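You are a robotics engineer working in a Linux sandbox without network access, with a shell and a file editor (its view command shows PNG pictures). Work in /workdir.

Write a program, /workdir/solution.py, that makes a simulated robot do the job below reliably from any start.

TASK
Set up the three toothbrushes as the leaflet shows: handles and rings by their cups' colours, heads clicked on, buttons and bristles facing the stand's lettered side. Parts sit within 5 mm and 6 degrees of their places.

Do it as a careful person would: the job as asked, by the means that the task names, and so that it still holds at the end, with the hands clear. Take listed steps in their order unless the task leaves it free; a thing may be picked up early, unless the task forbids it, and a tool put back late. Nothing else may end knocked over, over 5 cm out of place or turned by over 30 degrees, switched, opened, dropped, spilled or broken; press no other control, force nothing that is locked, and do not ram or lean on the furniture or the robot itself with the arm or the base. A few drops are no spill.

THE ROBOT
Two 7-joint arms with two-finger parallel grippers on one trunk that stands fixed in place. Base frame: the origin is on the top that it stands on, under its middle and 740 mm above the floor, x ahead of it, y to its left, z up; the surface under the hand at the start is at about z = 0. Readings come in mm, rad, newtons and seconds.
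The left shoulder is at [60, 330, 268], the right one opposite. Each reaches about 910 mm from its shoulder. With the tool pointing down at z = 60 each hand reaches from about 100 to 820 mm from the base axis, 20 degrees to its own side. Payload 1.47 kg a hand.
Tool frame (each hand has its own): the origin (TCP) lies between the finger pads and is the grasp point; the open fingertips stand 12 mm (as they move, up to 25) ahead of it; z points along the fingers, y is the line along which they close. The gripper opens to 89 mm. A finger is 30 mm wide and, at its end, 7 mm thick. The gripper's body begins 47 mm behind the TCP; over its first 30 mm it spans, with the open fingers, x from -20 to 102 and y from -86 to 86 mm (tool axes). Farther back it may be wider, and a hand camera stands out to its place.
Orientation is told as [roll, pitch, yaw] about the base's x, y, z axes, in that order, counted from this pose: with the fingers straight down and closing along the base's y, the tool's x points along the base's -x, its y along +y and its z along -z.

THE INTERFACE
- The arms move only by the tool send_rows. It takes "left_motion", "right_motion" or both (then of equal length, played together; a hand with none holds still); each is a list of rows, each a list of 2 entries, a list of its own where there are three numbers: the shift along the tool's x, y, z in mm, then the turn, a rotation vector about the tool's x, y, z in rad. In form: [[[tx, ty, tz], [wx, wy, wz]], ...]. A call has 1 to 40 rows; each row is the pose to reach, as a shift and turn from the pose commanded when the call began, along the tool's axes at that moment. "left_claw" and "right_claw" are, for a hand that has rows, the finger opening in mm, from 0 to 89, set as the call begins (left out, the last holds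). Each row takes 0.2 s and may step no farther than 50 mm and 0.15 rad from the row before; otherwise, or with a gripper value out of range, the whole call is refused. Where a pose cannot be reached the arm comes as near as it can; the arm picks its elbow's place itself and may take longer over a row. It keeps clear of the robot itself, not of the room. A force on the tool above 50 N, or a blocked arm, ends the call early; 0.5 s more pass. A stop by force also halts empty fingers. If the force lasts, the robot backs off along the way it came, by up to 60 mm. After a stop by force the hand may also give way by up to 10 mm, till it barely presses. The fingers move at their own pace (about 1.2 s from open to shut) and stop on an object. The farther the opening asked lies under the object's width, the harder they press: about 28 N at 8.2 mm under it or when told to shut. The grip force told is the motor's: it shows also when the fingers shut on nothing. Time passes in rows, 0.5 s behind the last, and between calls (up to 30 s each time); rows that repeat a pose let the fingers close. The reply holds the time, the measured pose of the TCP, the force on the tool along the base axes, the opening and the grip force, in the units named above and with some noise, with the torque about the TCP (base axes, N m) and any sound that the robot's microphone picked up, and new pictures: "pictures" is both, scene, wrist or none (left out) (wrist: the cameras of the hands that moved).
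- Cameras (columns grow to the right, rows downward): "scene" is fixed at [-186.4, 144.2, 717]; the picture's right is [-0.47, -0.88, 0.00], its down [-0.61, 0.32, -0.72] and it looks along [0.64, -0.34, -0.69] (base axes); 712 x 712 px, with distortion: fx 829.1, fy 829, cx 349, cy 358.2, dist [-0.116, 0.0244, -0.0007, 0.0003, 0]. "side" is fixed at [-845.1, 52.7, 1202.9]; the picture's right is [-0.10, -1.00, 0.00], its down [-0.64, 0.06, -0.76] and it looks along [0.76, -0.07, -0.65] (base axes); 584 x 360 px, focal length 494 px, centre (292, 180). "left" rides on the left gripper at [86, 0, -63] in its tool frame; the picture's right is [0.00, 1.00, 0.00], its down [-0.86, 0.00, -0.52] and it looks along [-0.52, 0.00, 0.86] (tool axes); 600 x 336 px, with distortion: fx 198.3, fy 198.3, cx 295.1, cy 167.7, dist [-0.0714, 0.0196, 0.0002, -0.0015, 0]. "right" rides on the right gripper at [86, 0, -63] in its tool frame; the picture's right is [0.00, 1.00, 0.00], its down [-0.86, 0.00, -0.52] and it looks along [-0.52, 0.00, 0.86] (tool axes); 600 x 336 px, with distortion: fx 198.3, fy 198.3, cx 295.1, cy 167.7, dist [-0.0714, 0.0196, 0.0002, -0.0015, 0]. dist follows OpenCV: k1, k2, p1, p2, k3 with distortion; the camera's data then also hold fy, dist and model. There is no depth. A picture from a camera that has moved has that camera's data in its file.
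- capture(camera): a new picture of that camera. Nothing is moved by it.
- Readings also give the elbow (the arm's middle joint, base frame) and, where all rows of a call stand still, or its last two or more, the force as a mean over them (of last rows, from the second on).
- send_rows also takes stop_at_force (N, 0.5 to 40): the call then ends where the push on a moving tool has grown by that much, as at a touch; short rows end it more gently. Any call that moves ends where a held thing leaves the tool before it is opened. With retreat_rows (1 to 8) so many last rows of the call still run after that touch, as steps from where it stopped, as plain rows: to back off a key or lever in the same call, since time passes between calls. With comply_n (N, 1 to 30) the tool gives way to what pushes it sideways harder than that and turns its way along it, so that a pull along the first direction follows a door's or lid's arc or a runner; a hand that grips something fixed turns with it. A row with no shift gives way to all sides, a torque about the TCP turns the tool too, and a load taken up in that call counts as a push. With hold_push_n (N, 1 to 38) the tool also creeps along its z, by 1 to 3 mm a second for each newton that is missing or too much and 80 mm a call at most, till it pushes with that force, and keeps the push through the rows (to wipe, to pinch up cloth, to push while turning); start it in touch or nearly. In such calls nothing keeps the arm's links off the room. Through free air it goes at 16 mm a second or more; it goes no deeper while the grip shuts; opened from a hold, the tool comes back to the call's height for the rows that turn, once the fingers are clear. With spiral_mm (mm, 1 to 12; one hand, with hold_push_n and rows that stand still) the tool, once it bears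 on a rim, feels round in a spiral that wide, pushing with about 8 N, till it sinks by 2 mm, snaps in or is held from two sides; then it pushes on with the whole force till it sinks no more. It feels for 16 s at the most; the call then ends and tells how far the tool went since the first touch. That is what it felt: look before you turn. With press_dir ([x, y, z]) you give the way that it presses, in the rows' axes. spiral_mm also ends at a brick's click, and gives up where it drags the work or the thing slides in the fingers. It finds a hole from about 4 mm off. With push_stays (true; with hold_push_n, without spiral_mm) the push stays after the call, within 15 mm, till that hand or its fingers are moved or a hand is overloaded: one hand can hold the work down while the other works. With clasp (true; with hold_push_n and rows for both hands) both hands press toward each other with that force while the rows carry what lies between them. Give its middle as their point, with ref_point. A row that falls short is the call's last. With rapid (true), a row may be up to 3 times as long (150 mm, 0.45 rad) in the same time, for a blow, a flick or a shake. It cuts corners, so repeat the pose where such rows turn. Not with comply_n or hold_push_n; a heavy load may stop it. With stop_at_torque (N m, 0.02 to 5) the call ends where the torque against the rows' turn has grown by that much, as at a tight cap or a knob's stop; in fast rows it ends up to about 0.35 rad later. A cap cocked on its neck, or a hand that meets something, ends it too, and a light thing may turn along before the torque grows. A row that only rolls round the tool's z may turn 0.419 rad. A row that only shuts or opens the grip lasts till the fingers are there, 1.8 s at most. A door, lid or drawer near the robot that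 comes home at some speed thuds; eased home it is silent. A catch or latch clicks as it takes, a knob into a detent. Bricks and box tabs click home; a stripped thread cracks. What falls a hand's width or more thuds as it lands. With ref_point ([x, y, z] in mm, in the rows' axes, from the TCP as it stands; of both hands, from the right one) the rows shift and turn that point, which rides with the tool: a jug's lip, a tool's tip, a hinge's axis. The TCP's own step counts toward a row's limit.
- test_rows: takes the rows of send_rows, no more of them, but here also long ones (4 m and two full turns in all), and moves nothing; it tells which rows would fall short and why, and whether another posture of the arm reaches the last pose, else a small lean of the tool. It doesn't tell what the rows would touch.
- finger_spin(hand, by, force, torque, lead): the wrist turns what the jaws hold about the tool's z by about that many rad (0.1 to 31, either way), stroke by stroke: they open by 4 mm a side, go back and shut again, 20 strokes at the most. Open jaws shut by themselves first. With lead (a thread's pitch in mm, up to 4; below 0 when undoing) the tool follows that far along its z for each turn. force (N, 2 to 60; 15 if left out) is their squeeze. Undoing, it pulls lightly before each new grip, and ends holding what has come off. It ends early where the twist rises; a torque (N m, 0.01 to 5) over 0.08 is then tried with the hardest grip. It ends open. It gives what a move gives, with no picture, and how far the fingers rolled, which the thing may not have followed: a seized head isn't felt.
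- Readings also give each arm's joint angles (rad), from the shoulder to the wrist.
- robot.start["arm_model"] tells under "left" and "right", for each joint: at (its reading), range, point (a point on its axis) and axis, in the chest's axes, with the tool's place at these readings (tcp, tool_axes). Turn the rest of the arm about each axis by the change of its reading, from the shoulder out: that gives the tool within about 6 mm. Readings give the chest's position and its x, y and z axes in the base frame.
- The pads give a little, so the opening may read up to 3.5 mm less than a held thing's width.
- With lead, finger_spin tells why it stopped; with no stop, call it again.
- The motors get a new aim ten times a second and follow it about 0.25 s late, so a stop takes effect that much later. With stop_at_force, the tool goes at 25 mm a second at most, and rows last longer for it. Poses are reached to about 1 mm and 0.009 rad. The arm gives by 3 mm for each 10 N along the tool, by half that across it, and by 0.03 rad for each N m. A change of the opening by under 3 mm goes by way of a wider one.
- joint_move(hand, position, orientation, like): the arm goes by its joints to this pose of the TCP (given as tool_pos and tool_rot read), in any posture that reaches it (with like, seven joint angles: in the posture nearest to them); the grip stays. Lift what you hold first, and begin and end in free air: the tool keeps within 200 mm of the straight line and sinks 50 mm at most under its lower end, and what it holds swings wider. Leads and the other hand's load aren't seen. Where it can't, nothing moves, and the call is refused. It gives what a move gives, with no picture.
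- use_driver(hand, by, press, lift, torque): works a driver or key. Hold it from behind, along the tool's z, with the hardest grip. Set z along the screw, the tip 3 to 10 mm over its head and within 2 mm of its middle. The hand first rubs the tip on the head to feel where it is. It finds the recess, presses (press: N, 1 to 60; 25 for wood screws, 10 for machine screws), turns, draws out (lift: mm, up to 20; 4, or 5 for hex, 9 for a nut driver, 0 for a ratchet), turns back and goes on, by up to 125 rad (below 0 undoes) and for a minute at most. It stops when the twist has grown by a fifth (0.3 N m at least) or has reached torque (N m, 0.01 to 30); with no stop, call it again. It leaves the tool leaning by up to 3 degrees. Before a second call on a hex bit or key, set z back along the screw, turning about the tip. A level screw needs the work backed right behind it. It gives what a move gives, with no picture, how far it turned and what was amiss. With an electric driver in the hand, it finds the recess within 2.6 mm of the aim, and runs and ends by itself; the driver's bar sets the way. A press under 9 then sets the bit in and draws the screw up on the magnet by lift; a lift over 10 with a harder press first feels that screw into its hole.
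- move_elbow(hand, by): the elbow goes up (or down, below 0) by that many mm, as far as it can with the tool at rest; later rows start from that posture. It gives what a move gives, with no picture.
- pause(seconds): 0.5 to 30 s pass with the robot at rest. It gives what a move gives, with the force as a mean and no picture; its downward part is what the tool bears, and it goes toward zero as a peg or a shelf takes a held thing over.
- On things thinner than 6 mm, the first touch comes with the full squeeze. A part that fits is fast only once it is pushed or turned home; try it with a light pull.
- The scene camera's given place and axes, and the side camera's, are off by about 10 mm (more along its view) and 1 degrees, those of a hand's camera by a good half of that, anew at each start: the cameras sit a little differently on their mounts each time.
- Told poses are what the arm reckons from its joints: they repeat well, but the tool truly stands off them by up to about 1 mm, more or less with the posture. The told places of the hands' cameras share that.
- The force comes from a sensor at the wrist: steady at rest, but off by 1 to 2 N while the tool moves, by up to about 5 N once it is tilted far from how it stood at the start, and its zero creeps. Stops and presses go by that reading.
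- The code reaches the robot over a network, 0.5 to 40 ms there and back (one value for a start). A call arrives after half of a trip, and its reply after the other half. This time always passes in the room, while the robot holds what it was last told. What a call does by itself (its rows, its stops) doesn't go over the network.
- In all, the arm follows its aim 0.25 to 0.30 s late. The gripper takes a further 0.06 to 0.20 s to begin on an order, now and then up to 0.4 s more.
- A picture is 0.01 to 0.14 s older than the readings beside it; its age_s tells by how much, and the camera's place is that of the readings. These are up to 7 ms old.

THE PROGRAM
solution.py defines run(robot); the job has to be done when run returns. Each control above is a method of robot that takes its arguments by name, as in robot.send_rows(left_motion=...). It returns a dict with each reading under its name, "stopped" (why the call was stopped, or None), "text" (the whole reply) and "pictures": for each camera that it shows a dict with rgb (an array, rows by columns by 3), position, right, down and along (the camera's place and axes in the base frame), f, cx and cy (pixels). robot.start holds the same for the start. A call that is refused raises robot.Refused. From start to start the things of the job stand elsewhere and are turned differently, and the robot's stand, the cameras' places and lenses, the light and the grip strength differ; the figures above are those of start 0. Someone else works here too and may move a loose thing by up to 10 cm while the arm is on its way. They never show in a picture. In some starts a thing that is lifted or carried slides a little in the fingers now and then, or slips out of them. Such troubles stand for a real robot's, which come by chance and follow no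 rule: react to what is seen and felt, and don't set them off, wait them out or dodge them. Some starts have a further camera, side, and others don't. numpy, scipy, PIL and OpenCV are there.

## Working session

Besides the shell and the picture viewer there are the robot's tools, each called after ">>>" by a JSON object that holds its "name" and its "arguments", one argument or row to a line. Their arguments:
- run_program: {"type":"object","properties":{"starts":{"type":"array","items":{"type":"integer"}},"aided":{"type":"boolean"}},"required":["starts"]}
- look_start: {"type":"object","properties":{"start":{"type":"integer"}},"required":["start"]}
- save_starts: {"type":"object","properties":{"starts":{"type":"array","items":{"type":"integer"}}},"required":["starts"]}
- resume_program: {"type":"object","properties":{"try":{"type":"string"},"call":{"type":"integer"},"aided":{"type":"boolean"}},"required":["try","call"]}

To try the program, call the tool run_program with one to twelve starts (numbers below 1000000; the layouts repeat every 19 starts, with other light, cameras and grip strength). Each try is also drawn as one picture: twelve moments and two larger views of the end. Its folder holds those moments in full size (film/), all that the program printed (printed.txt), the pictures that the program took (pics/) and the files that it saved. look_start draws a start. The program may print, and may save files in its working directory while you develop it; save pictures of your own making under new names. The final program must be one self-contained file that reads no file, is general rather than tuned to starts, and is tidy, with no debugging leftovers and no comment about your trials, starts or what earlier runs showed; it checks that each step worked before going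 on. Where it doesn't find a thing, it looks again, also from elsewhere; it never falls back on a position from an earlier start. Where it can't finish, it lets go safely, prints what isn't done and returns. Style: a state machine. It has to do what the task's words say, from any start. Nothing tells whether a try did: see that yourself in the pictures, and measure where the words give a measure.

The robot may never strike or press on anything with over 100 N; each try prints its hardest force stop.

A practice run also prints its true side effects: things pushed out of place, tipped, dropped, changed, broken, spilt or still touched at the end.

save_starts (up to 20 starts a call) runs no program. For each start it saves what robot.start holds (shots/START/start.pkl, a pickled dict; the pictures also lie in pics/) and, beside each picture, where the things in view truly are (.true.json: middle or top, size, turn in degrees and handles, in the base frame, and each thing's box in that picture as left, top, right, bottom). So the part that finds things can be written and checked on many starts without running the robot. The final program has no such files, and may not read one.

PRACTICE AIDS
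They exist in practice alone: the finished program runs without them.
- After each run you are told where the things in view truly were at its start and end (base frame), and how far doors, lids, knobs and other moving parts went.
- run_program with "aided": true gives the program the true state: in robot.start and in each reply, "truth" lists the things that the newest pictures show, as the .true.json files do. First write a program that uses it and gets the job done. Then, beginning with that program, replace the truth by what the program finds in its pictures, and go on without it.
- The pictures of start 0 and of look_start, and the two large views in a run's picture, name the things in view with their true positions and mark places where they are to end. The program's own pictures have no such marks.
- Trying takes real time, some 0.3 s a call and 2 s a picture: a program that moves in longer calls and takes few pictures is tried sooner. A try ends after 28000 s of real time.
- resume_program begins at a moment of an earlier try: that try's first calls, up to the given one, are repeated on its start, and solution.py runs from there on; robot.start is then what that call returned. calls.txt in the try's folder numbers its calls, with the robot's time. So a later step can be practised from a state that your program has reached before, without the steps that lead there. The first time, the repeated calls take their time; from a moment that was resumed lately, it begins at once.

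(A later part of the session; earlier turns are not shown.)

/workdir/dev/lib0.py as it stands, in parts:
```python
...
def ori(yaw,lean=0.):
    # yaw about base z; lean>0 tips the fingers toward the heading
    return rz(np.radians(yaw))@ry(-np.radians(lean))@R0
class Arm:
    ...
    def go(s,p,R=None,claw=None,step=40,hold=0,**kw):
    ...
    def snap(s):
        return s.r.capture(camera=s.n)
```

>>> {"name": "run_program", "arguments": {
  "starts": [0],
  "aided": true
}}

```text
start 0: the program ran to its end; ended at 25 s after 19 calls; force stops 0; side effects: none; picture: runs/002_start0/film.png
truly, at the start (base frame, mm): charging stand middle [430.0, -117.0, 17.0], turned -99.0 degrees; pink toothbrush handle middle [269.0, 78.0, 88.0], turned -15.0 degrees; pink ring middle [511.0, -245.0, 4.0], turned -56.0 degrees; yellow toothbrush handle middle [318.0, 28.0, 88.0], turned -70.0 degrees; yellow ring middle [228.0, -176.0, 4.0], turned -40.0 degrees; teal toothbrush handle middle [219.0, 127.0, 88.0], turned -35.0 degrees; teal ring middle [257.0, -235.0, 4.0], turned -79.0 degrees; brush head middle [592.0, -248.0, 52.0], turned -65.0 degrees; brush head middle [636.0, -291.0, 52.0], turned -30.0 degrees; brush head middle [678.0, -334.0, 52.0], turned -10.0 degrees; leaflet middle [642.0, 26.0, 133.0], turned -45.0 degrees
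truly, at the end (base frame, mm): charging stand middle [430.0, -117.0, 17.0], turned -99.0 degrees; pink toothbrush handle middle [269.0, 78.0, 88.0], turned -15.0 degrees; pink ring middle [511.0, -245.0, 4.0], turned -56.0 degrees; yellow toothbrush handle middle [318.0, 28.0, 88.0], turned -70.0 degrees; yellow ring middle [228.0, -176.0, 4.0], turned -40.0 degrees; teal toothbrush handle middle [219.0, 127.0, 88.0], turned -35.0 degrees; teal ring middle [257.0, -235.0, 4.0], turned -79.0 degrees; brush head middle [592.0, -248.0, 52.0], turned -65.0 degrees; brush head middle [636.0, -291.0, 52.0], turned -30.0 degrees; brush head middle [678.0, -334.0, 52.0], turned -10.0 degrees; leaflet middle [642.0, 26.0, 133.0], turned -45.0 degrees
['Refused', 'start']
left go [380 -40 340] -> [380.  -39.8 339.9] 0.0 F [-0.2, -0.3, 0.3] gap 88.8 0.0 None
left go [553.9 -61.1 240.3] -> [553.4 -61.4 239.8] 0.21 F [0.2, 0.0, -0.1] gap 88.8 0.0 None
taken
dict_keys(['stopped', 'text', 'taken', 'truth', 'pictures'])
left go [300 -20 340] -> [299.8 -19.3 339.7] 0.61 F [-0.3, -0.2, 0.1] gap 88.8 0.0 None
left go [ 454.4 -117.   228. ] -> [ 454.4 -117.   227.8] 0.41 F [0.2, -0.3, 0.2] gap 88.8 0.1 None
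left go [ 454.4 -117.   108. ] -> [ 453.9 -116.4  107.7] 0.11 F [0.1, -0.4, -0.2] gap 88.8 0.1 None
left go [ 454.4 -117.   278. ] -> [ 455.  -117.6  278. ] 0.16 F [0.5, -0.3, 0.3] gap 88.8 0.0 None
left go [269  78 300] -> [268.   77.8 299.5] 0.24 F [-0.8, 0.1, -0.1] gap 88.8 0.1 None
left go [269  78 200] -> [268.6  78.2 199.6] 0.52 F [-0.4, -0.2, 0.1] gap 88.8 0.0 None
right go [ 634.6 -292.4  242.5] -> [ 634.1 -293.2  242.3] 0.35 F [-0.2, 0.2, -0.2] gap 88.8 0.1 None
right go [ 636 -291  120] -> [ 636.6 -290.7  121.1] 0.34 F [0.3, 0.2, 0.2] gap 88.8 0.1 None
right go [ 511 -245  120] -> [ 511.4 -244.7  118.5] 0.28 F [0.0, 0.2, -0.2] gap 88.8 0.0 None
right go [ 511 -245   50] -> [ 511.8 -245.4   49.1] 0.34 F [-0.4, 0.1, 0.3] gap 88.8 0.1 None
right go [ 511 -245  220] -> [ 511.3 -244.8  220.4] 0.29 F [-0.2, -0.1, -0.1] gap 88.8 0.2 None
```

```bash
cd /workdir; ls -R runs/002_start0 | head -60; cat runs/002_start0/calls.txt | head -30; cat > dev/mont.py <<'EOF'
import sys
from PIL import Image, ImageDraw
def mont(files,out,cols=2,scale=1.0,crop=None):
    ims=[Image.open(f).convert('RGB') for f in files]
    if crop: ims=[i.crop(crop) for i in ims]
    ims=[i.resize((int(i.width*scale),int(i.height*scale)),Image.BICUBIC) for i in ims]
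    w=max(i.width for i in ims); h=max(i.height for i in ims)
    M=Image.new('RGB',(w*cols,h*((len(ims)+cols-1)//cols)))
    for k,i in enumerate(ims):
        ImageDraw.Draw(i).text((3,3),files[k].split('/')[-1],fill=(255,255,0))
        M.paste(i,((k%cols)*w,(k//cols)*h))
    M.save(out)
if __name__=='__main__':
    a=sys.argv
    crop=tuple(map(int,a[4].split(','))) if a[4]!='-' else None
    mont(a[5:],a[1],int(a[2]),float(a[3]),crop)
EOF
```

```text
runs/002_start0:
calls.txt
film
film.png
pics
printed.txt
solution.py

runs/002_start0/film:
00_0s.png
01_0s.png
02_5s.png
03_5s.png
04_12s.png
05_12s.png
06_18s.png
07_18s.png
08_23s.png
09_23s.png
10_25s.png
11_25s.png

runs/002_start0/pics:
000_left.json
000_left.png
000_right.json
000_right.png
000_scene.json
000_scene.png
000_side.json
000_side.png
003_left.json
003_left.png
008_left.json
008_left.png
012_left.json
012_left.png
014_left.json
014_left.png
018_right.json
018_right.png
022_right.json
022_right.png
1 1.4 s send_rows
2 3.4 s send_rows
3 3.4 s capture
4 5.4 s send_rows
5 8.0 s send_rows
6 9.3 s send_rows
7 9.3 s capture
8 12.0 s send_rows
9 14.1 s send_rows
10 14.1 s capture
11 15.2 s send_rows
12 15.2 s capture
13 17.8 s send_rows
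14 19.2 s send_rows
15 19.2 s capture
16 22.0 s send_rows
17 23.1 s send_rows
18 23.1 s capture
19 24.7 s send_rows
```

```bash
cd /workdir; P=runs/002_start0/pics; python3 dev/mont.py /tmp/a.png 1 3 - $P/003_left.png; python3 dev/mont.py /tmp/b.png 2 1.7 - $P/008_left.png $P/012_left.png $P/014_left.png $P/018_right.png $P/022_right.png
```

```text
(no output)
```

View /tmp/a.png

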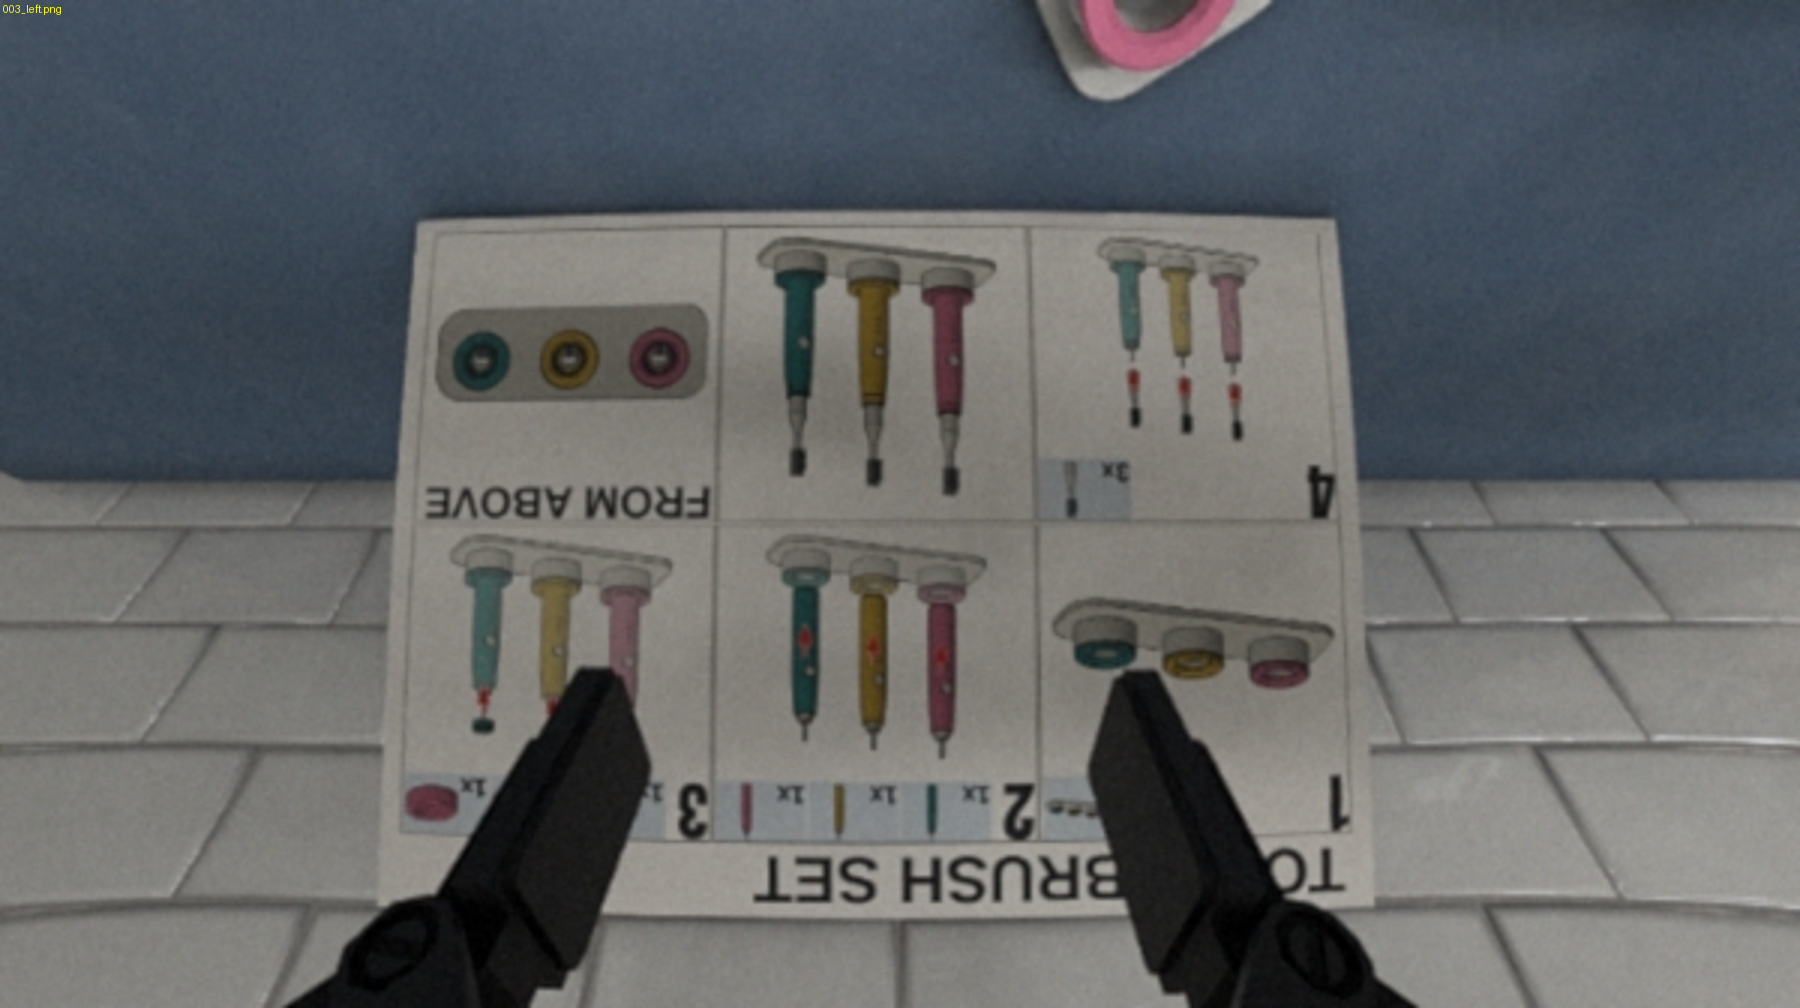

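View /tmp/b.png

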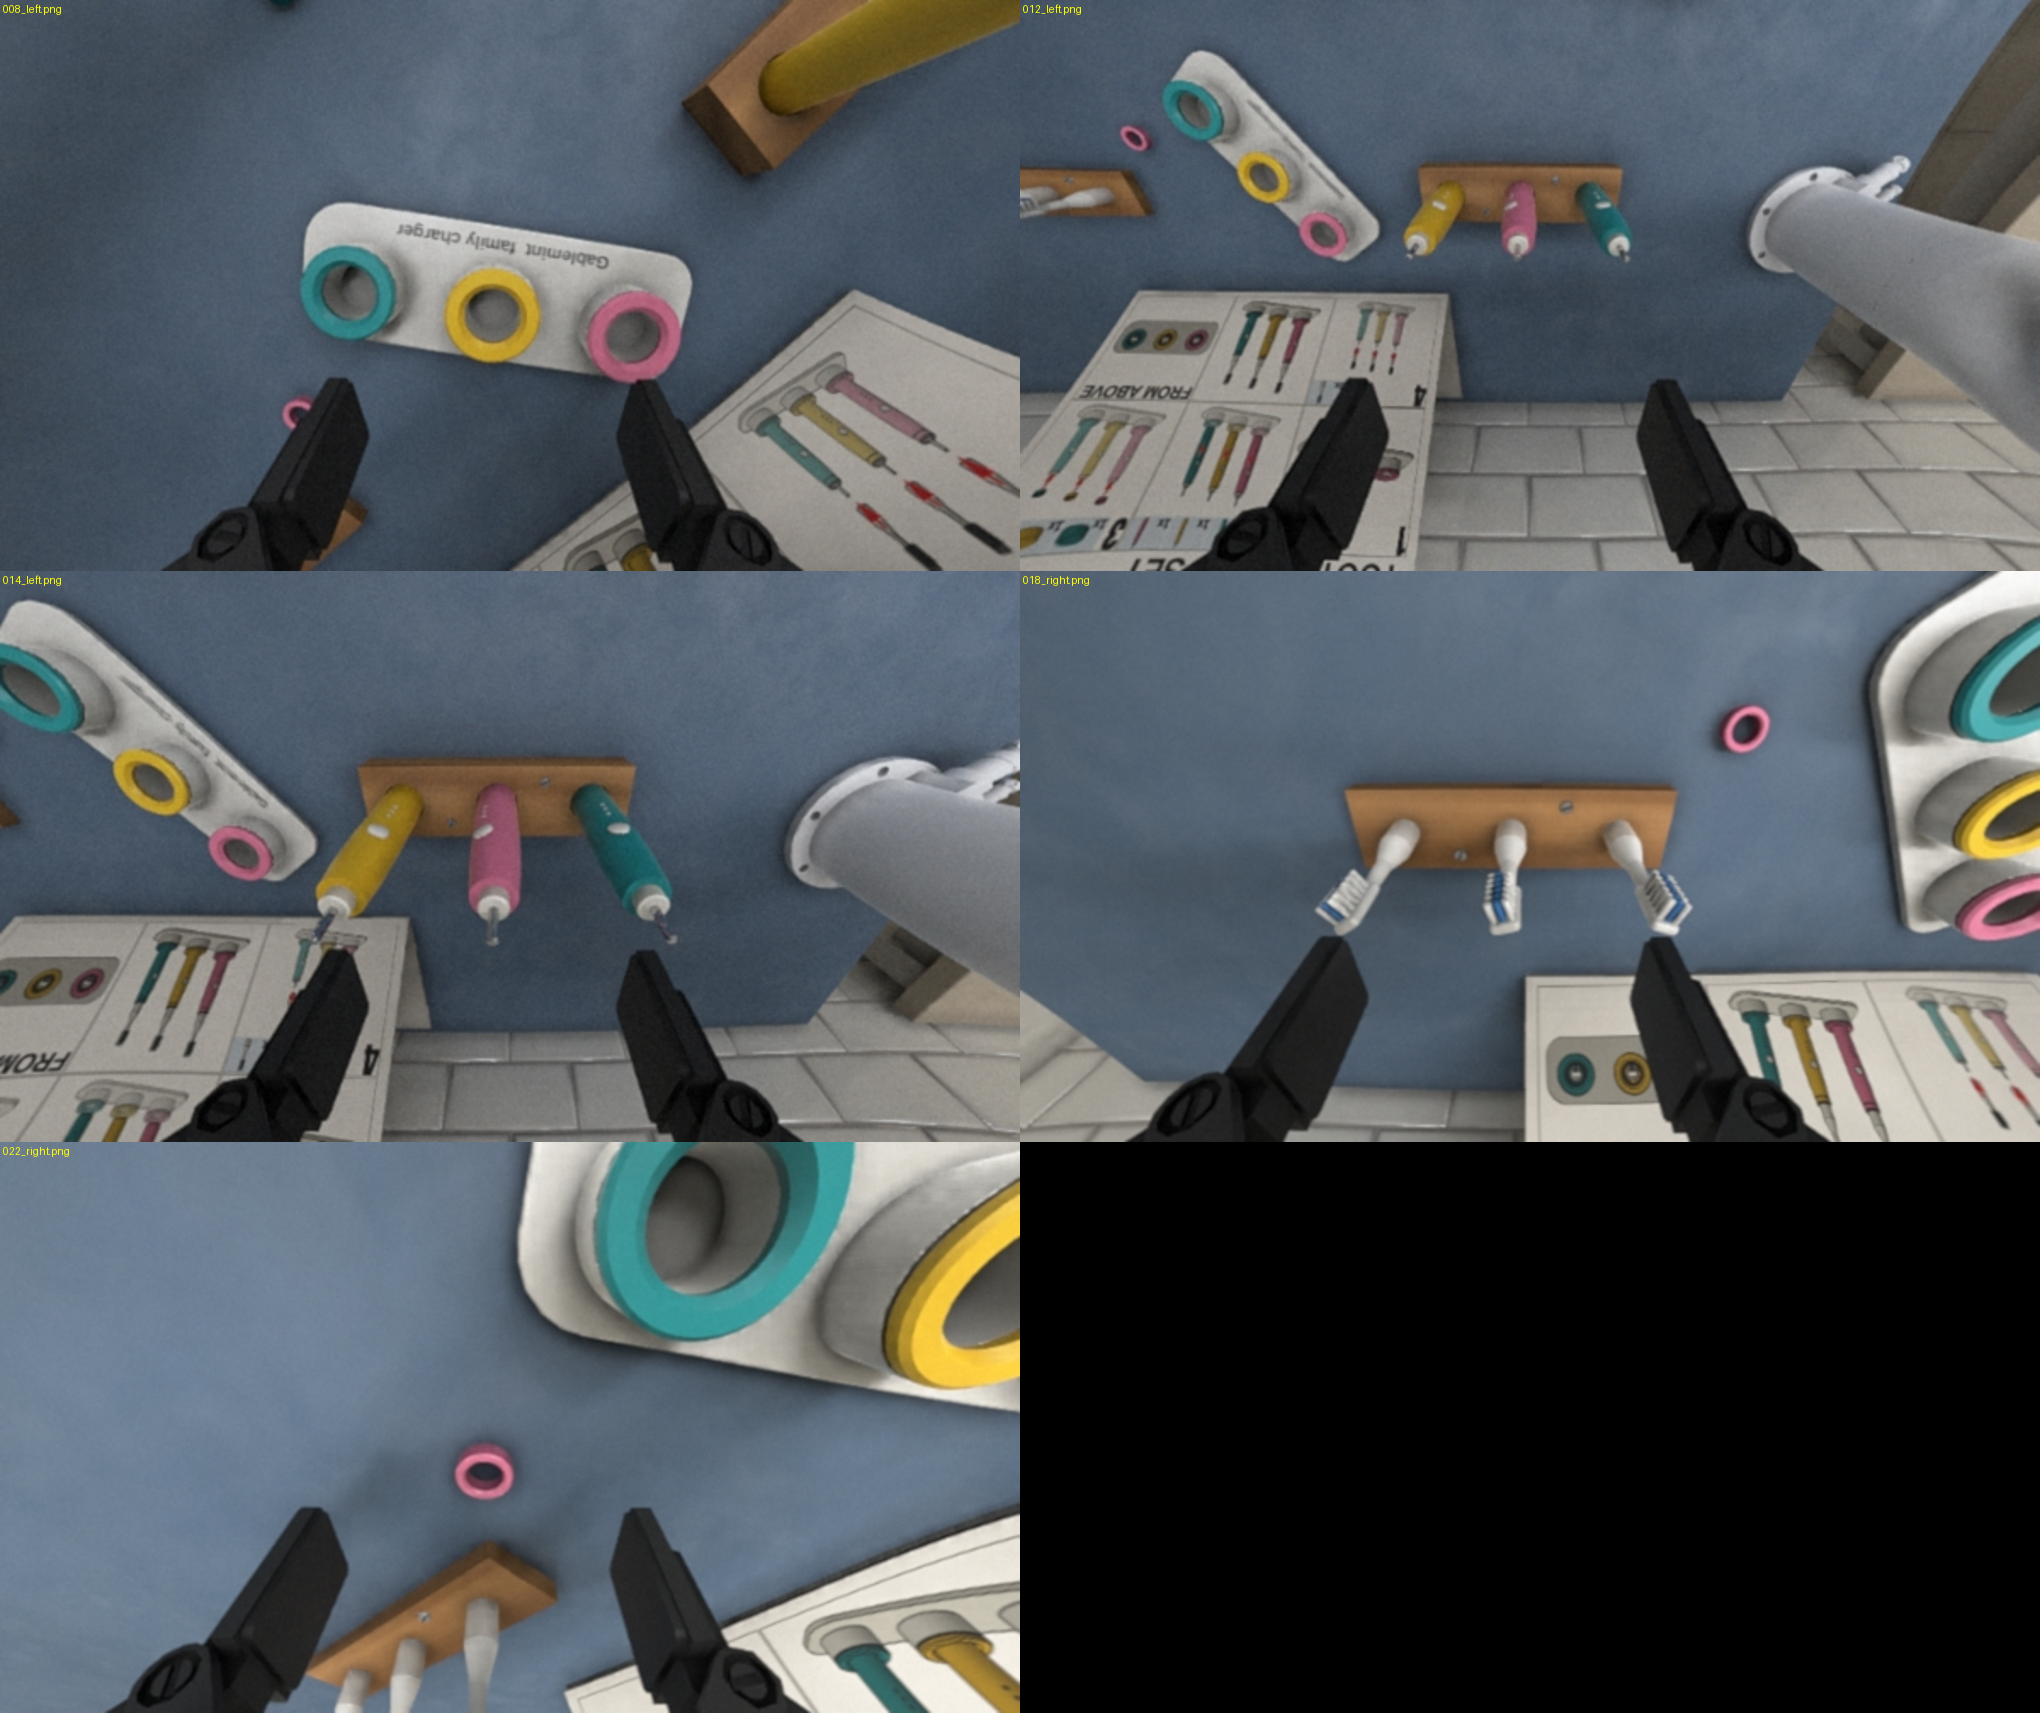

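```bash
cd /workdir; cat shots/16/pics/000_scene.json; echo; python3 -c "
import pickle
for i in range(19):
    s=pickle.load(open(f'shots/{i}/start.pkl','rb'))
    print(i,[ (s['pictures'][c]['f'],s['pictures'][c]['cx'],s['pictures'][c]['cy'],s['pictures'][c]['dist'][0]) for c in ('left','right')], s['pictures']['scene']['f'], s['left_tool_rot'], s['right_tool_rot'], s['left_joint angles'][6], s['right_joint angles'][6])
"
cat dev/lib0.py > solution.py; cat >> solution.py <<'EOF'
def run(robot):
    L=Arm(robot,'left'); A=Arm(robot,'right')
    cam=robot.start['pictures']['scene']
    show=cam['position']+cam['along']*260
    print(show)
    def present(off):
        hd=np.degrees(np.arctan2(cam['along'][1],cam['along'][0]))
        A.go(show+[0,0,off],ori(hd-180+0,0)); robot.capture(camera='scene'); A.snap()
    # head at 444,-116 yaw -55
    R=ori(35)
    A.go([444,-116,300],R); A.go([444,-116,130],R,claw=35,hold=4); A.snap(); A.go([444,-116,62],R); A.snap()
    A.go([444,-116,62],R,claw=0,hold=7); A.snap()
    A.go([444,-116,200],R,step=15); A.snap()
    hd=np.degrees(np.arctan2(cam['along'][1],cam['along'][0]))
    A.go(show+[0,0,20],ori(hd-180,0)); robot.capture(camera='scene')
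    A.go(show+[0,0,20],ori(hd-180,45)); robot.capture(camera='scene')
    A.go(show+[0,0,0],ori(hd-180,100)); robot.capture(camera='scene')
    A.go(show+[0,0,20],ori(hd-180,0))
    A.go([444,-116,200],R)
EOF
```

```text
{"position": [569.6, -483.0, 639.0], "right": [0.8866, 0.4626, 0.0], "down": [0.2998, -0.5747, -0.7615], "along": [-0.3522, 0.6751, -0.6482], "f": 698.7, "cx": 349.0, "cy": 358.2, "fy": 698.7, "dist": [-0.116, 0.0244, -0.0007, 0.0003, 0], "model": "radial", "age_s": 0.092}
0 [(198.3, 295.1, 167.7, np.float64(-0.0714)), (198.3, 295.1, 167.7, np.float64(-0.0714))] 829.1 [0.0, 0.0, 0.0] [0.002, 0.0, 0.0] -2.449 2.684
1 [(198.3, 295.1, 167.7, np.float64(-0.0714)), (198.3, 295.1, 167.7, np.float64(-0.0714))] 853.9 [0.0, -0.002, 0.0] [0.002, 0.0, -0.004] -2.45 -2.606
2 [(198.3, 295.1, 167.7, np.float64(-0.0714)), (198.3, 295.1, 167.7, np.float64(-0.0714))] 676.7 [0.0, 0.0, 0.002] [0.0, 0.0, 0.0] -2.403 2.545
3 [(198.3, 295.1, 167.7, np.float64(-0.0714)), (198.3, 295.1, 167.7, np.float64(-0.0714))] 682.6 [0.0, 0.0, 0.0] [0.0, -0.002, 0.004] -2.433 2.576
4 [(198.3, 295.1, 167.7, np.float64(-0.0714)), (198.3, 295.1, 167.7, np.float64(-0.0714))] 616.9 [0.0, 0.0, 0.0] [0.0, 0.0, 0.0] 2.468 -2.241
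5 [(198.3, 295.1, 167.7, np.float64(-0.0714)), (198.3, 295.1, 167.7, np.float64(-0.0714))] 574.1 [0.0, -0.002, -0.002] [0.0, 0.0, 0.0] -2.307 2.519
6 [(198.3, 295.1, 167.7, np.float64(-0.0714)), (198.3, 295.1, 167.7, np.float64(-0.0714))] 853.9 [0.0, 0.0, 0.0] [0.0, 0.0, 0.0] -2.238 2.567
7 [(198.3, 295.1, 167.7, np.float64(-0.0714)), (198.3, 295.1, 167.7, np.float64(-0.0714))] 853.9 [0.0, -0.002, 0.0] [0.0, 0.0, -0.001] -2.375 2.616
8 [(198.3, 295.1, 167.7, np.float64(-0.0714)), (198.3, 295.1, 167.7, np.float64(-0.0714))] 666.1 [0.0, 0.0, 0.002] [0.0, 0.0, 0.0] 2.625 -2.419
9 [(198.3, 295.1, 167.7, np.float64(-0.0714)), (198.3, 295.1, 167.7, np.float64(-0.0714))] 668.2 [0.0, 0.0, 0.0] [0.0, 0.0, 0.0] -2.271 2.532
10 [(198.3, 295.1, 167.7, np.float64(-0.0714)), (198.3, 295.1, 167.7, np.float64(-0.0714))] 657.1 [0.0, 0.0, 0.0] [0.0, 0.0, 0.0] -2.405 2.574
11 [(198.3, 295.1, 167.7, np.float64(-0.0714)), (198.3, 295.1, 167.7, np.float64(-0.0714))] 621.0 [0.0, 0.0, 0.0] [0.0, 0.0, 0.0] -2.248 2.492
12 [(198.3, 295.1, 167.7, np.float64(-0.0714)), (198.3, 295.1, 167.7, np.float64(-0.0714))] 711.4 [-0.002, 0.003, 0.002] [0.002, 0.0, 0.0] -2.403 2.435
13 [(198.3, 295.1, 167.7, np.float64(-0.0714)), (198.3, 295.1, 167.7, np.float64(-0.0714))] 737.7 [0.0, 0.002, 0.002] [0.002, 0.0, 0.002] -2.258 2.471
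14 [(198.3, 295.1, 167.7, np.float64(-0.0714)), (198.3, 295.1, 167.7, np.float64(-0.0714))] 853.9 [0.0, 0.0, -0.001] [-0.002, 0.0, 0.0] 2.8 -2.464
15 [(198.3, 295.1, 167.7, np.float64(-0.0714)), (198.3, 295.1, 167.7, np.float64(-0.0714))] 784.5 [0.0, 0.0, 0.0] [0.0, 0.0, 0.0] 2.59 -2.295
16 [(198.3, 295.1, 167.7, np.float64(-0.0714)), (198.3, 295.1, 167.7, np.float64(-0.0714))] 698.7 [0.0, 0.0, 0.0] [0.0, 0.0, 0.001] 2.515 -2.269
17 [(198.3, 295.1, 167.7, np.float64(-0.0714)), (198.3, 295.1, 167.7, np.float64(-0.0714))] 567.2 [0.001, 0.0, 0.0] [0.0, 0.0, 0.0] -2.407 2.478
18 [(198.3, 295.1, 167.7, np.float64(-0.0714)), (198.3, 295.1, 167.7, np.float64(-0.0714))] 853.9 [0.0, 0.0, 0.0] [0.0, 0.0, 0.0] -2.449 1.929
```

>>> {"name": "run_program", "arguments": {
  "starts": [16],
  "aided": true
}}

```text
start 16: the program ran to its end; ended at 24 s after 17 calls; force stops 0; side effects: tb head2 is still touched; picture: runs/003_start16/film.png
truly, at the start (base frame, mm): charging stand middle [408.0, 214.0, 17.0], turned -70.0 degrees; pink toothbrush handle middle [445.0, 465.0, 88.0], turned -60.0 degrees; pink ring middle [128.0, 142.0, 4.0], turned 76.0 degrees; yellow toothbrush handle middle [445.0, 395.0, 88.0], turned -115.0 degrees; yellow ring middle [235.0, 296.0, 4.0], turned -92.0 degrees; teal toothbrush handle middle [445.0, 535.0, 88.0], turned -80.0 degrees; teal ring middle [225.0, 198.0, 4.0], turned -17.0 degrees; brush head middle [443.0, 6.0, 52.0], turned -110.0 degrees; brush head middle [443.0, -55.0, 52.0], turned -75.0 degrees; brush head middle [444.0, -116.0, 52.0], turned -55.0 degrees; leaflet middle [623.0, 58.0, 133.0], turned -86.0 degrees
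truly, at the end (base frame, mm): charging stand middle [408.0, 214.0, 17.0], turned -70.0 degrees; pink toothbrush handle middle [445.0, 465.0, 88.0], turned -60.0 degrees; pink ring middle [128.0, 142.0, 4.0], turned 76.0 degrees; yellow toothbrush handle middle [445.0, 395.0, 88.0], turned -115.0 degrees; yellow ring middle [235.0, 296.0, 4.0], turned -92.0 degrees; teal toothbrush handle middle [445.0, 535.0, 88.0], turned -80.0 degrees; teal ring middle [225.0, 198.0, 4.0], turned -17.0 degrees; brush head middle [443.0, 6.0, 52.0], turned -110.0 degrees; brush head middle [443.0, -55.0, 52.0], turned -75.0 degrees; brush head middle [444.0, -117.0, 189.0], turned -55.0 degrees; leaflet middle [623.0, 58.0, 133.0], turned -86.0 degrees
[ 478.028 -307.474  470.468]
right go [ 444 -116  300] -> [ 443.4 -115.8  300. ] 0.17 F [-0.1, 0.2, 0.1] gap 88.9 0.1 None
right go [ 444 -116  130] -> [ 444.4 -116.7  130.5] 0.36 F [0.1, 0.0, 0.2] gap 35.3 0.1 None
right go [ 444 -116   62] -> [ 443.7 -115.5   61.1] 0.33 F [0.1, -0.6, -0.2] gap 35.3 0.1 None
right go [ 444 -116   62] -> [ 443.6 -115.6   62.2] 0.46 F [0.0, 0.1, 0.1] gap 12.5 27.7 None
right go [ 444 -116  200] -> [ 444.  -116.2  200.6] 0.23 F [0.1, 0.1, 0.2] gap 12.5 28.3 None
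right go [ 478.  -307.5  490.5] -> [ 477.6 -308.   491. ] 0.36 F [0.0, 0.3, 0.2] gap 12.5 28.4 None
right go [ 478.  -307.5  490.5] -> [ 477.8 -307.8  490.3] 0.35 F [0.3, -0.3, -0.5] gap 12.5 28.1 None
right go [ 478.  -307.5  470.5] -> [ 477.9 -306.9  470.4] 0.28 F [0.4, -0.2, -0.2] gap 12.5 27.5 None
right go [ 478.  -307.5  490.5] -> [ 478.4 -306.8  490.3] 0.4 F [0.2, 0.1, -0.1] gap 12.5 27.8 None
right go [ 444 -116  200] -> [ 443.9 -116.8  199.5] 0.48 F [0.0, 0.1, -0.1] gap 12.5 28.0 None
```

```bash
cd /workdir; P=runs/003_start16/pics; ls $P | grep png | tr '\n' ' '; python3 dev/mont.py /tmp/a.png 2 2.2 150,80,450,336 $(ls $P/*_right.png | tail -4); python3 dev/mont.py /tmp/b.png 3 1.6 150,200,550,620 $(ls $P/*_scene.png | tail -3)
```

```text
000_left.png 000_right.png 000_scene.png 000_side.png 003_right.png 006_right.png 008_right.png 010_right.png 013_scene.png 015_scene.png 017_scene.png 
```

View /tmp/a.png

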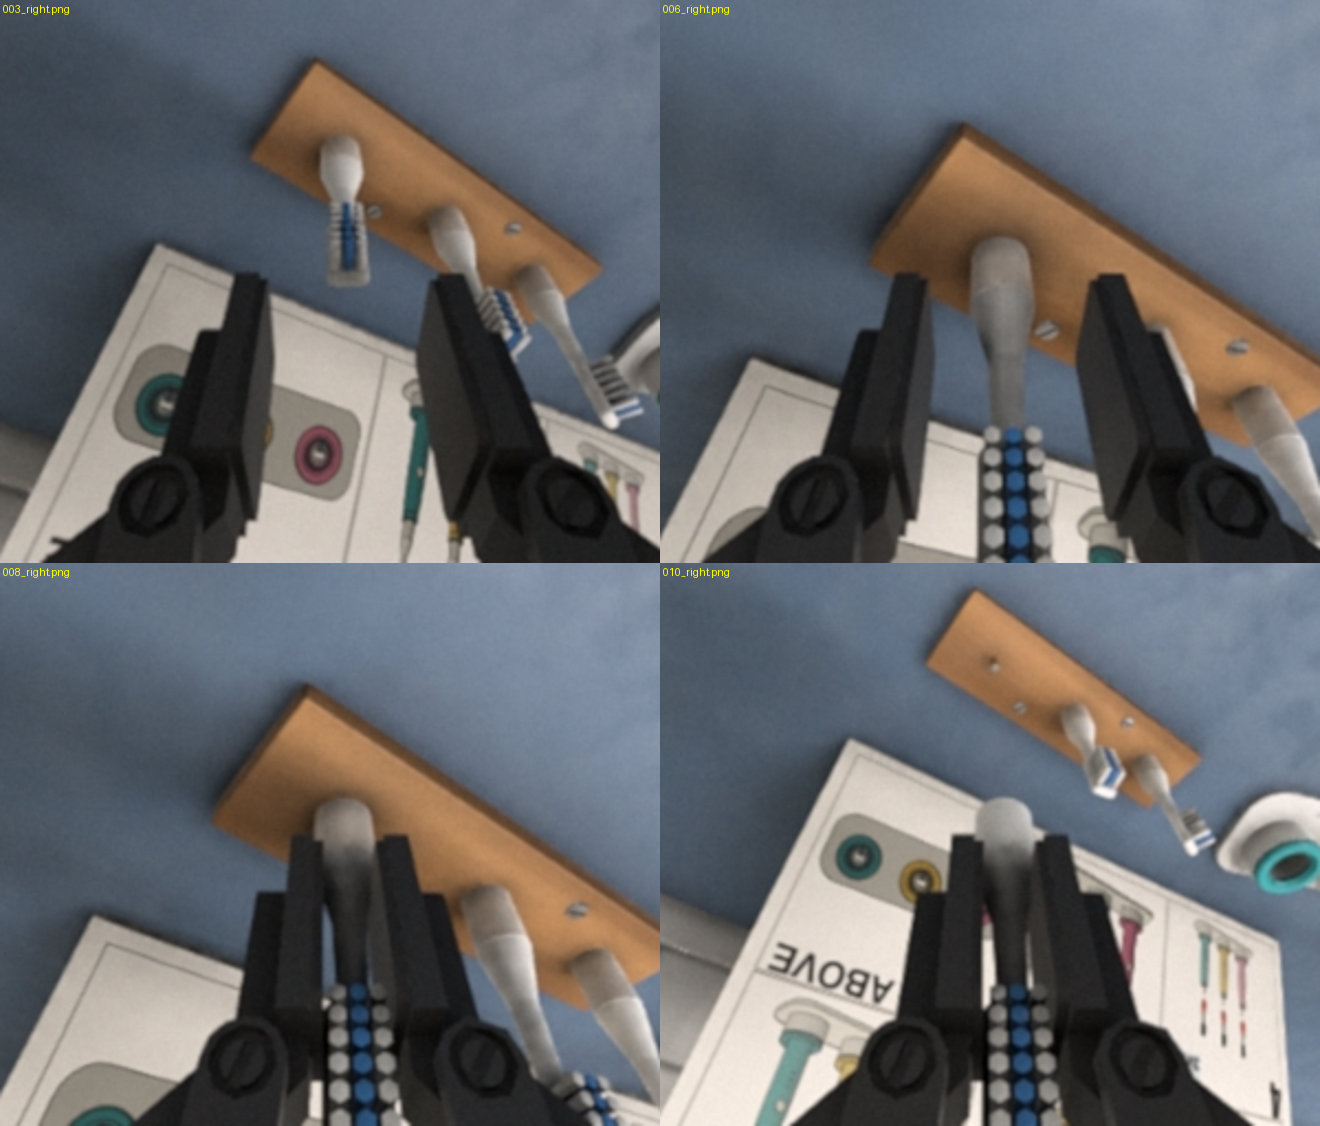

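View /tmp/b.png

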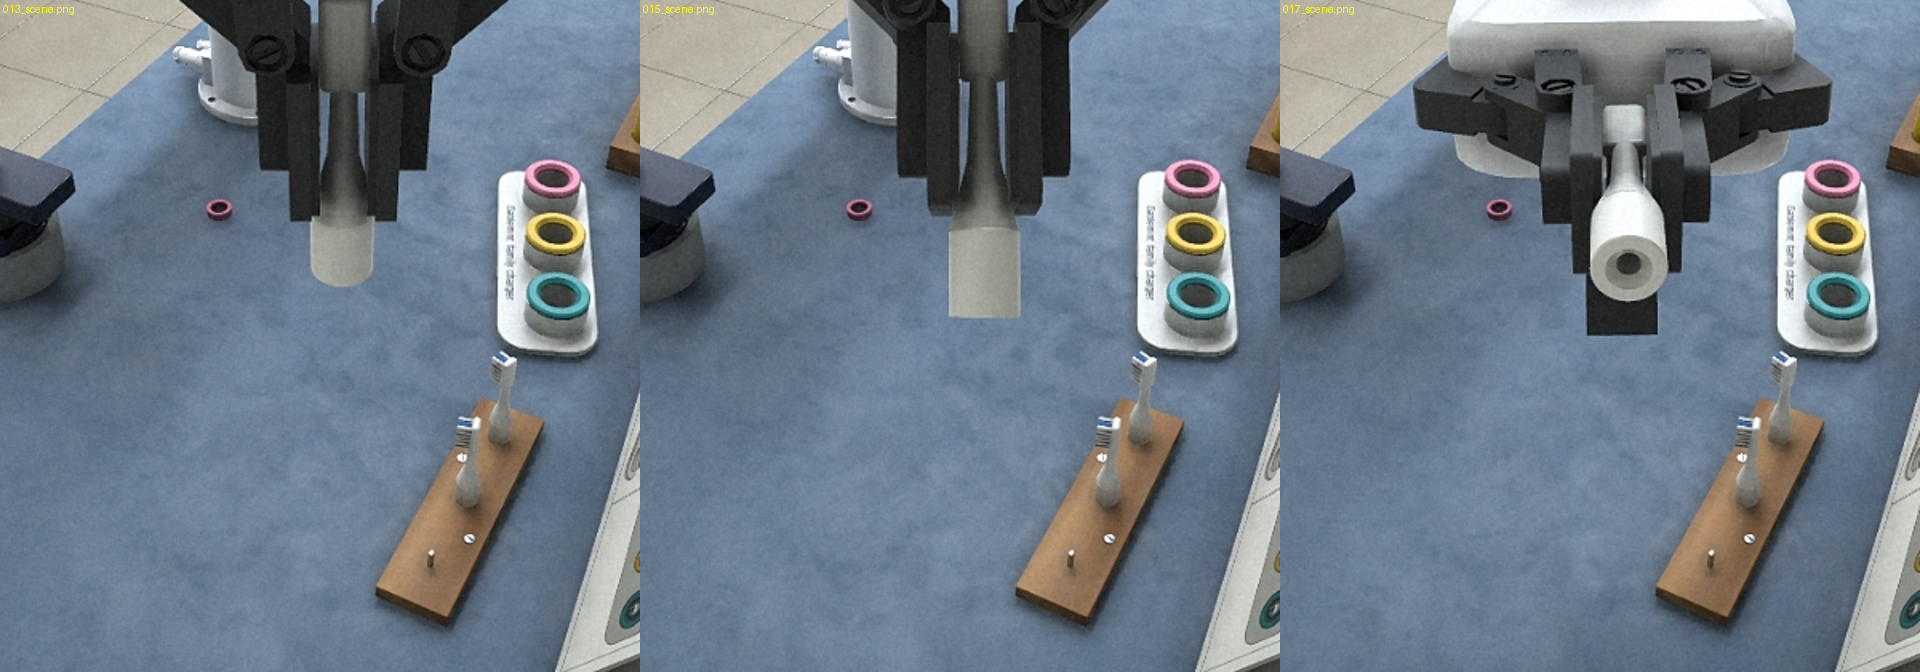

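```bash
cd /workdir; cat dev/lib0.py > solution.py; cat >> solution.py <<'EOF'
def run(robot):
    L=Arm(robot,'left'); A=Arm(robot,'right')
    cam=robot.start['pictures']['scene']
    show=cam['position']+cam['along']*260
    hd=np.degrees(np.arctan2(cam['along'][1],cam['along'][0]))
    L.go([300,600,330])
    # ring
    R=ori(0)
    A.go([225,198,300],R); A.go([225,198,70],R,claw=45,hold=2); A.snap(); A.go([225,198,24.5],R,hold=1); A.snap()
    A.go([225,198,24.5],R,claw=0,hold=7); A.snap()
    A.go([225,198,300],R); A.snap()
    A.go(show+[0,0,10],ori(hd-180,0)); robot.capture(camera='scene')
    A.go(show+[0,0,10],ori(hd-180,49)); robot.capture(camera='scene')
    A.go(show+[0,0,0],ori(hd-180,110)); robot.capture(camera='scene')
    A.go(show+[0,0,20],ori(hd-180,0))
    A.go([225,198,300],R);A.go([225,198,25],R); A.go([225,198,25],R,claw=45,hold=4); A.go([225,198,300],R)
    # handle
    R=ori(-25)
    A.go([445,395,300],R); A.go([445,395,210],R,claw=55,hold=2); A.snap(); A.go([445,395,140],R,hold=1); A.snap()
    A.go([445,395,140],R,claw=0,hold=7); A.snap()
    A.go([445,395,200],R,step=10); A.snap(); A.go([400,300,330],R)
    A.go([400,-100,400],R)
    show=cam['position']+cam['along']*330
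    A.go(show+[0,0,50],ori(hd-180,0)); robot.capture(camera='scene')
    A.go(show+[0,0,50]+30*cam['along']*[1,1,0],ori(hd-180,40)); robot.capture(camera='scene')
    A.go(show,ori(hd-180,110)); robot.capture(camera='scene')
    A.go(show+[0,0,20],ori(hd-180,0))
    A.go(show+[0,0,50],ori(hd-90,0)); robot.capture(camera='scene')
EOF
```

```text
(no output)
```

>>> {"name": "run_program", "arguments": {
  "starts": [16],
  "aided": true
}}

```text
start 16: the program ran to its end; ended at 48 s after 41 calls; force stops 0; side effects: none; picture: runs/004_start16/film.png
truly, at the start (base frame, mm): charging stand middle [408.0, 214.0, 17.0], turned -70.0 degrees; pink toothbrush handle middle [445.0, 465.0, 88.0], turned -60.0 degrees; pink ring middle [128.0, 142.0, 4.0], turned 76.0 degrees; yellow toothbrush handle middle [445.0, 395.0, 88.0], turned -115.0 degrees; yellow ring middle [235.0, 296.0, 4.0], turned -92.0 degrees; teal toothbrush handle middle [445.0, 535.0, 88.0], turned -80.0 degrees; teal ring middle [225.0, 198.0, 4.0], turned -17.0 degrees; brush head middle [443.0, 6.0, 52.0], turned -110.0 degrees; brush head middle [443.0, -55.0, 52.0], turned -75.0 degrees; brush head middle [444.0, -116.0, 52.0], turned -55.0 degrees; leaflet middle [623.0, 58.0, 133.0], turned -86.0 degrees
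truly, at the end (base frame, mm): charging stand middle [408.0, 214.0, 17.0], turned -70.0 degrees; pink toothbrush handle middle [445.0, 465.0, 88.0], turned -60.0 degrees; pink ring middle [128.0, 142.0, 4.0], turned 76.0 degrees; yellow toothbrush handle middle [445.0, 395.0, 88.0], turned -115.0 degrees; yellow ring middle [235.0, 296.0, 4.0], turned -92.0 degrees; teal toothbrush handle middle [445.0, 535.0, 88.0], turned -80.0 degrees; teal ring middle [225.0, 198.0, 4.0], turned -17.0 degrees; brush head middle [443.0, 6.0, 52.0], turned -110.0 degrees; brush head middle [443.0, -55.0, 52.0], turned -75.0 degrees; brush head middle [444.0, -116.0, 52.0], turned -55.0 degrees
left go [300 600 330] -> [300.8 599.4 329.4] 0.0 F [0.2, 0.1, 0.3] gap 88.9 0.1 None
right go [225 198 300] -> [233.1 191.5 300.4] 0.13 F [-0.1, 0.0, 0.2] gap 88.9 0.0 None
right go [225 198  70] -> [233.  191.3 298.9] 0.06 F [0.0, -0.2, 0.1] gap 44.5 0.0 None
right go [225.  198.   24.5] -> [233.1 191.4 298.9] 0.06 F [0.0, 0.1, 0.1] gap 44.5 0.1 None
right go [225.  198.   24.5] -> [233.  191.4 298.8] 0.06 F [0.1, 0.1, 0.1] gap 0.0 22.9 None
right go [225 198 300] -> [233.  191.4 298.9] 0.06 F [-0.1, 0.1, 0.0] gap 0.0 22.9 None
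right go [ 478.  -307.5  480.5] -> [ 477.  -308.6  480.4] 0.35 F [0.1, 0.1, -0.2] gap 0.0 23.1 None
right go [ 478.  -307.5  480.5] -> [ 477.9 -307.1  480.3] 0.23 F [0.2, 0.0, -0.4] gap 0.0 23.2 None
right go [ 478.  -307.5  470.5] -> [ 478.  -307.3  471. ] 0.39 F [0.6, -0.3, -0.3] gap 0.0 22.1 None
right go [ 478.  -307.5  490.5] -> [ 478.4 -307.2  489.9] 0.06 F [0.2, -0.1, -0.1] gap 0.0 22.9 None
right go [225 198 300] -> [230.  188.9 303.6] 1.38 F [0.1, 0.0, -0.2] gap 0.0 22.9 None
right go [225 198  25] -> [230.2 188.8 301.4] 1.38 F [0.1, 0.0, 0.2] gap 0.0 22.3 None
right go [225 198  25] -> [229.4 188.5 301.5] 1.5 F [0.1, -0.2, 0.0] gap 44.5 0.1 None
right go [225 198 300] -> [229.5 188.5 301.4] 1.5 F [0.1, -0.1, -0.1] gap 44.5 0.1 None
right go [445 395 300] -> [229.4 188.5 301.4] 23.51 F [0.0, -0.2, 0.1] gap 44.5 0.1 None
right go [445 395 210] -> [229.4 188.5 301.4] 23.51 F [0.1, -0.1, 0.1] gap 54.3 0.0 None
right go [445 395 140] -> [229.4 188.5 301.4] 23.51 F [0.0, -0.1, 0.2] gap 54.3 0.0 None
right go [445 395 140] -> [229.5 188.5 301.4] 23.51 F [0.0, 0.1, 0.0] gap 0.0 21.6 None
right go [445 395 200] -> [229.5 188.5 301.4] 23.51 F [0.0, 0.0, 0.1] gap 0.0 22.2 None
right go [400 300 330] -> [229.5 188.5 301.4] 23.51 F [0.0, -0.1, 0.0] gap 0.0 22.8 None
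right go [ 400 -100  400] -> [402.2 -99.4 400.3] 0.38 F [0.3, -0.4, 0.3] gap 0.0 23.3 None
right go [ 453.4 -260.2  475.1] -> [ 453.  -259.6  476.2] 0.45 F [0.3, -0.1, 0.3] gap 0.0 23.2 None
right go [ 442.8 -240.   475.1] -> [ 442.6 -239.9  475.1] 0.25 F [0.3, -0.2, 0.0] gap 0.0 22.9 None
right go [ 453.4 -260.2  425.1] -> [ 453.6 -259.5  424.8] 0.22 F [0.6, -0.1, -0.1] gap 0.0 22.7 None
right go [ 453.4 -260.2  445.1] -> [ 453.7 -260.1  444.8] 0.34 F [0.3, 0.5, 0.3] gap 0.0 22.9 None
right go [ 453.4 -260.2  475.1] -> [ 453.5 -260.5  474.9] 0.23 F [0.1, 0.0, 0.1] gap 0.0 22.3 None
```

```bash
cd /workdir; P=$(ls -d runs/* | tail -1)/pics; python3 dev/mont.py /tmp/a.png 4 1.6 150,60,450,336 $(ls $P/*_right.png | tail -8); python3 dev/mont.py /tmp/b.png 4 1.25 150,170,550,660 $(ls $P/*_scene.png | tail -7)
```

```text
(no output)
```

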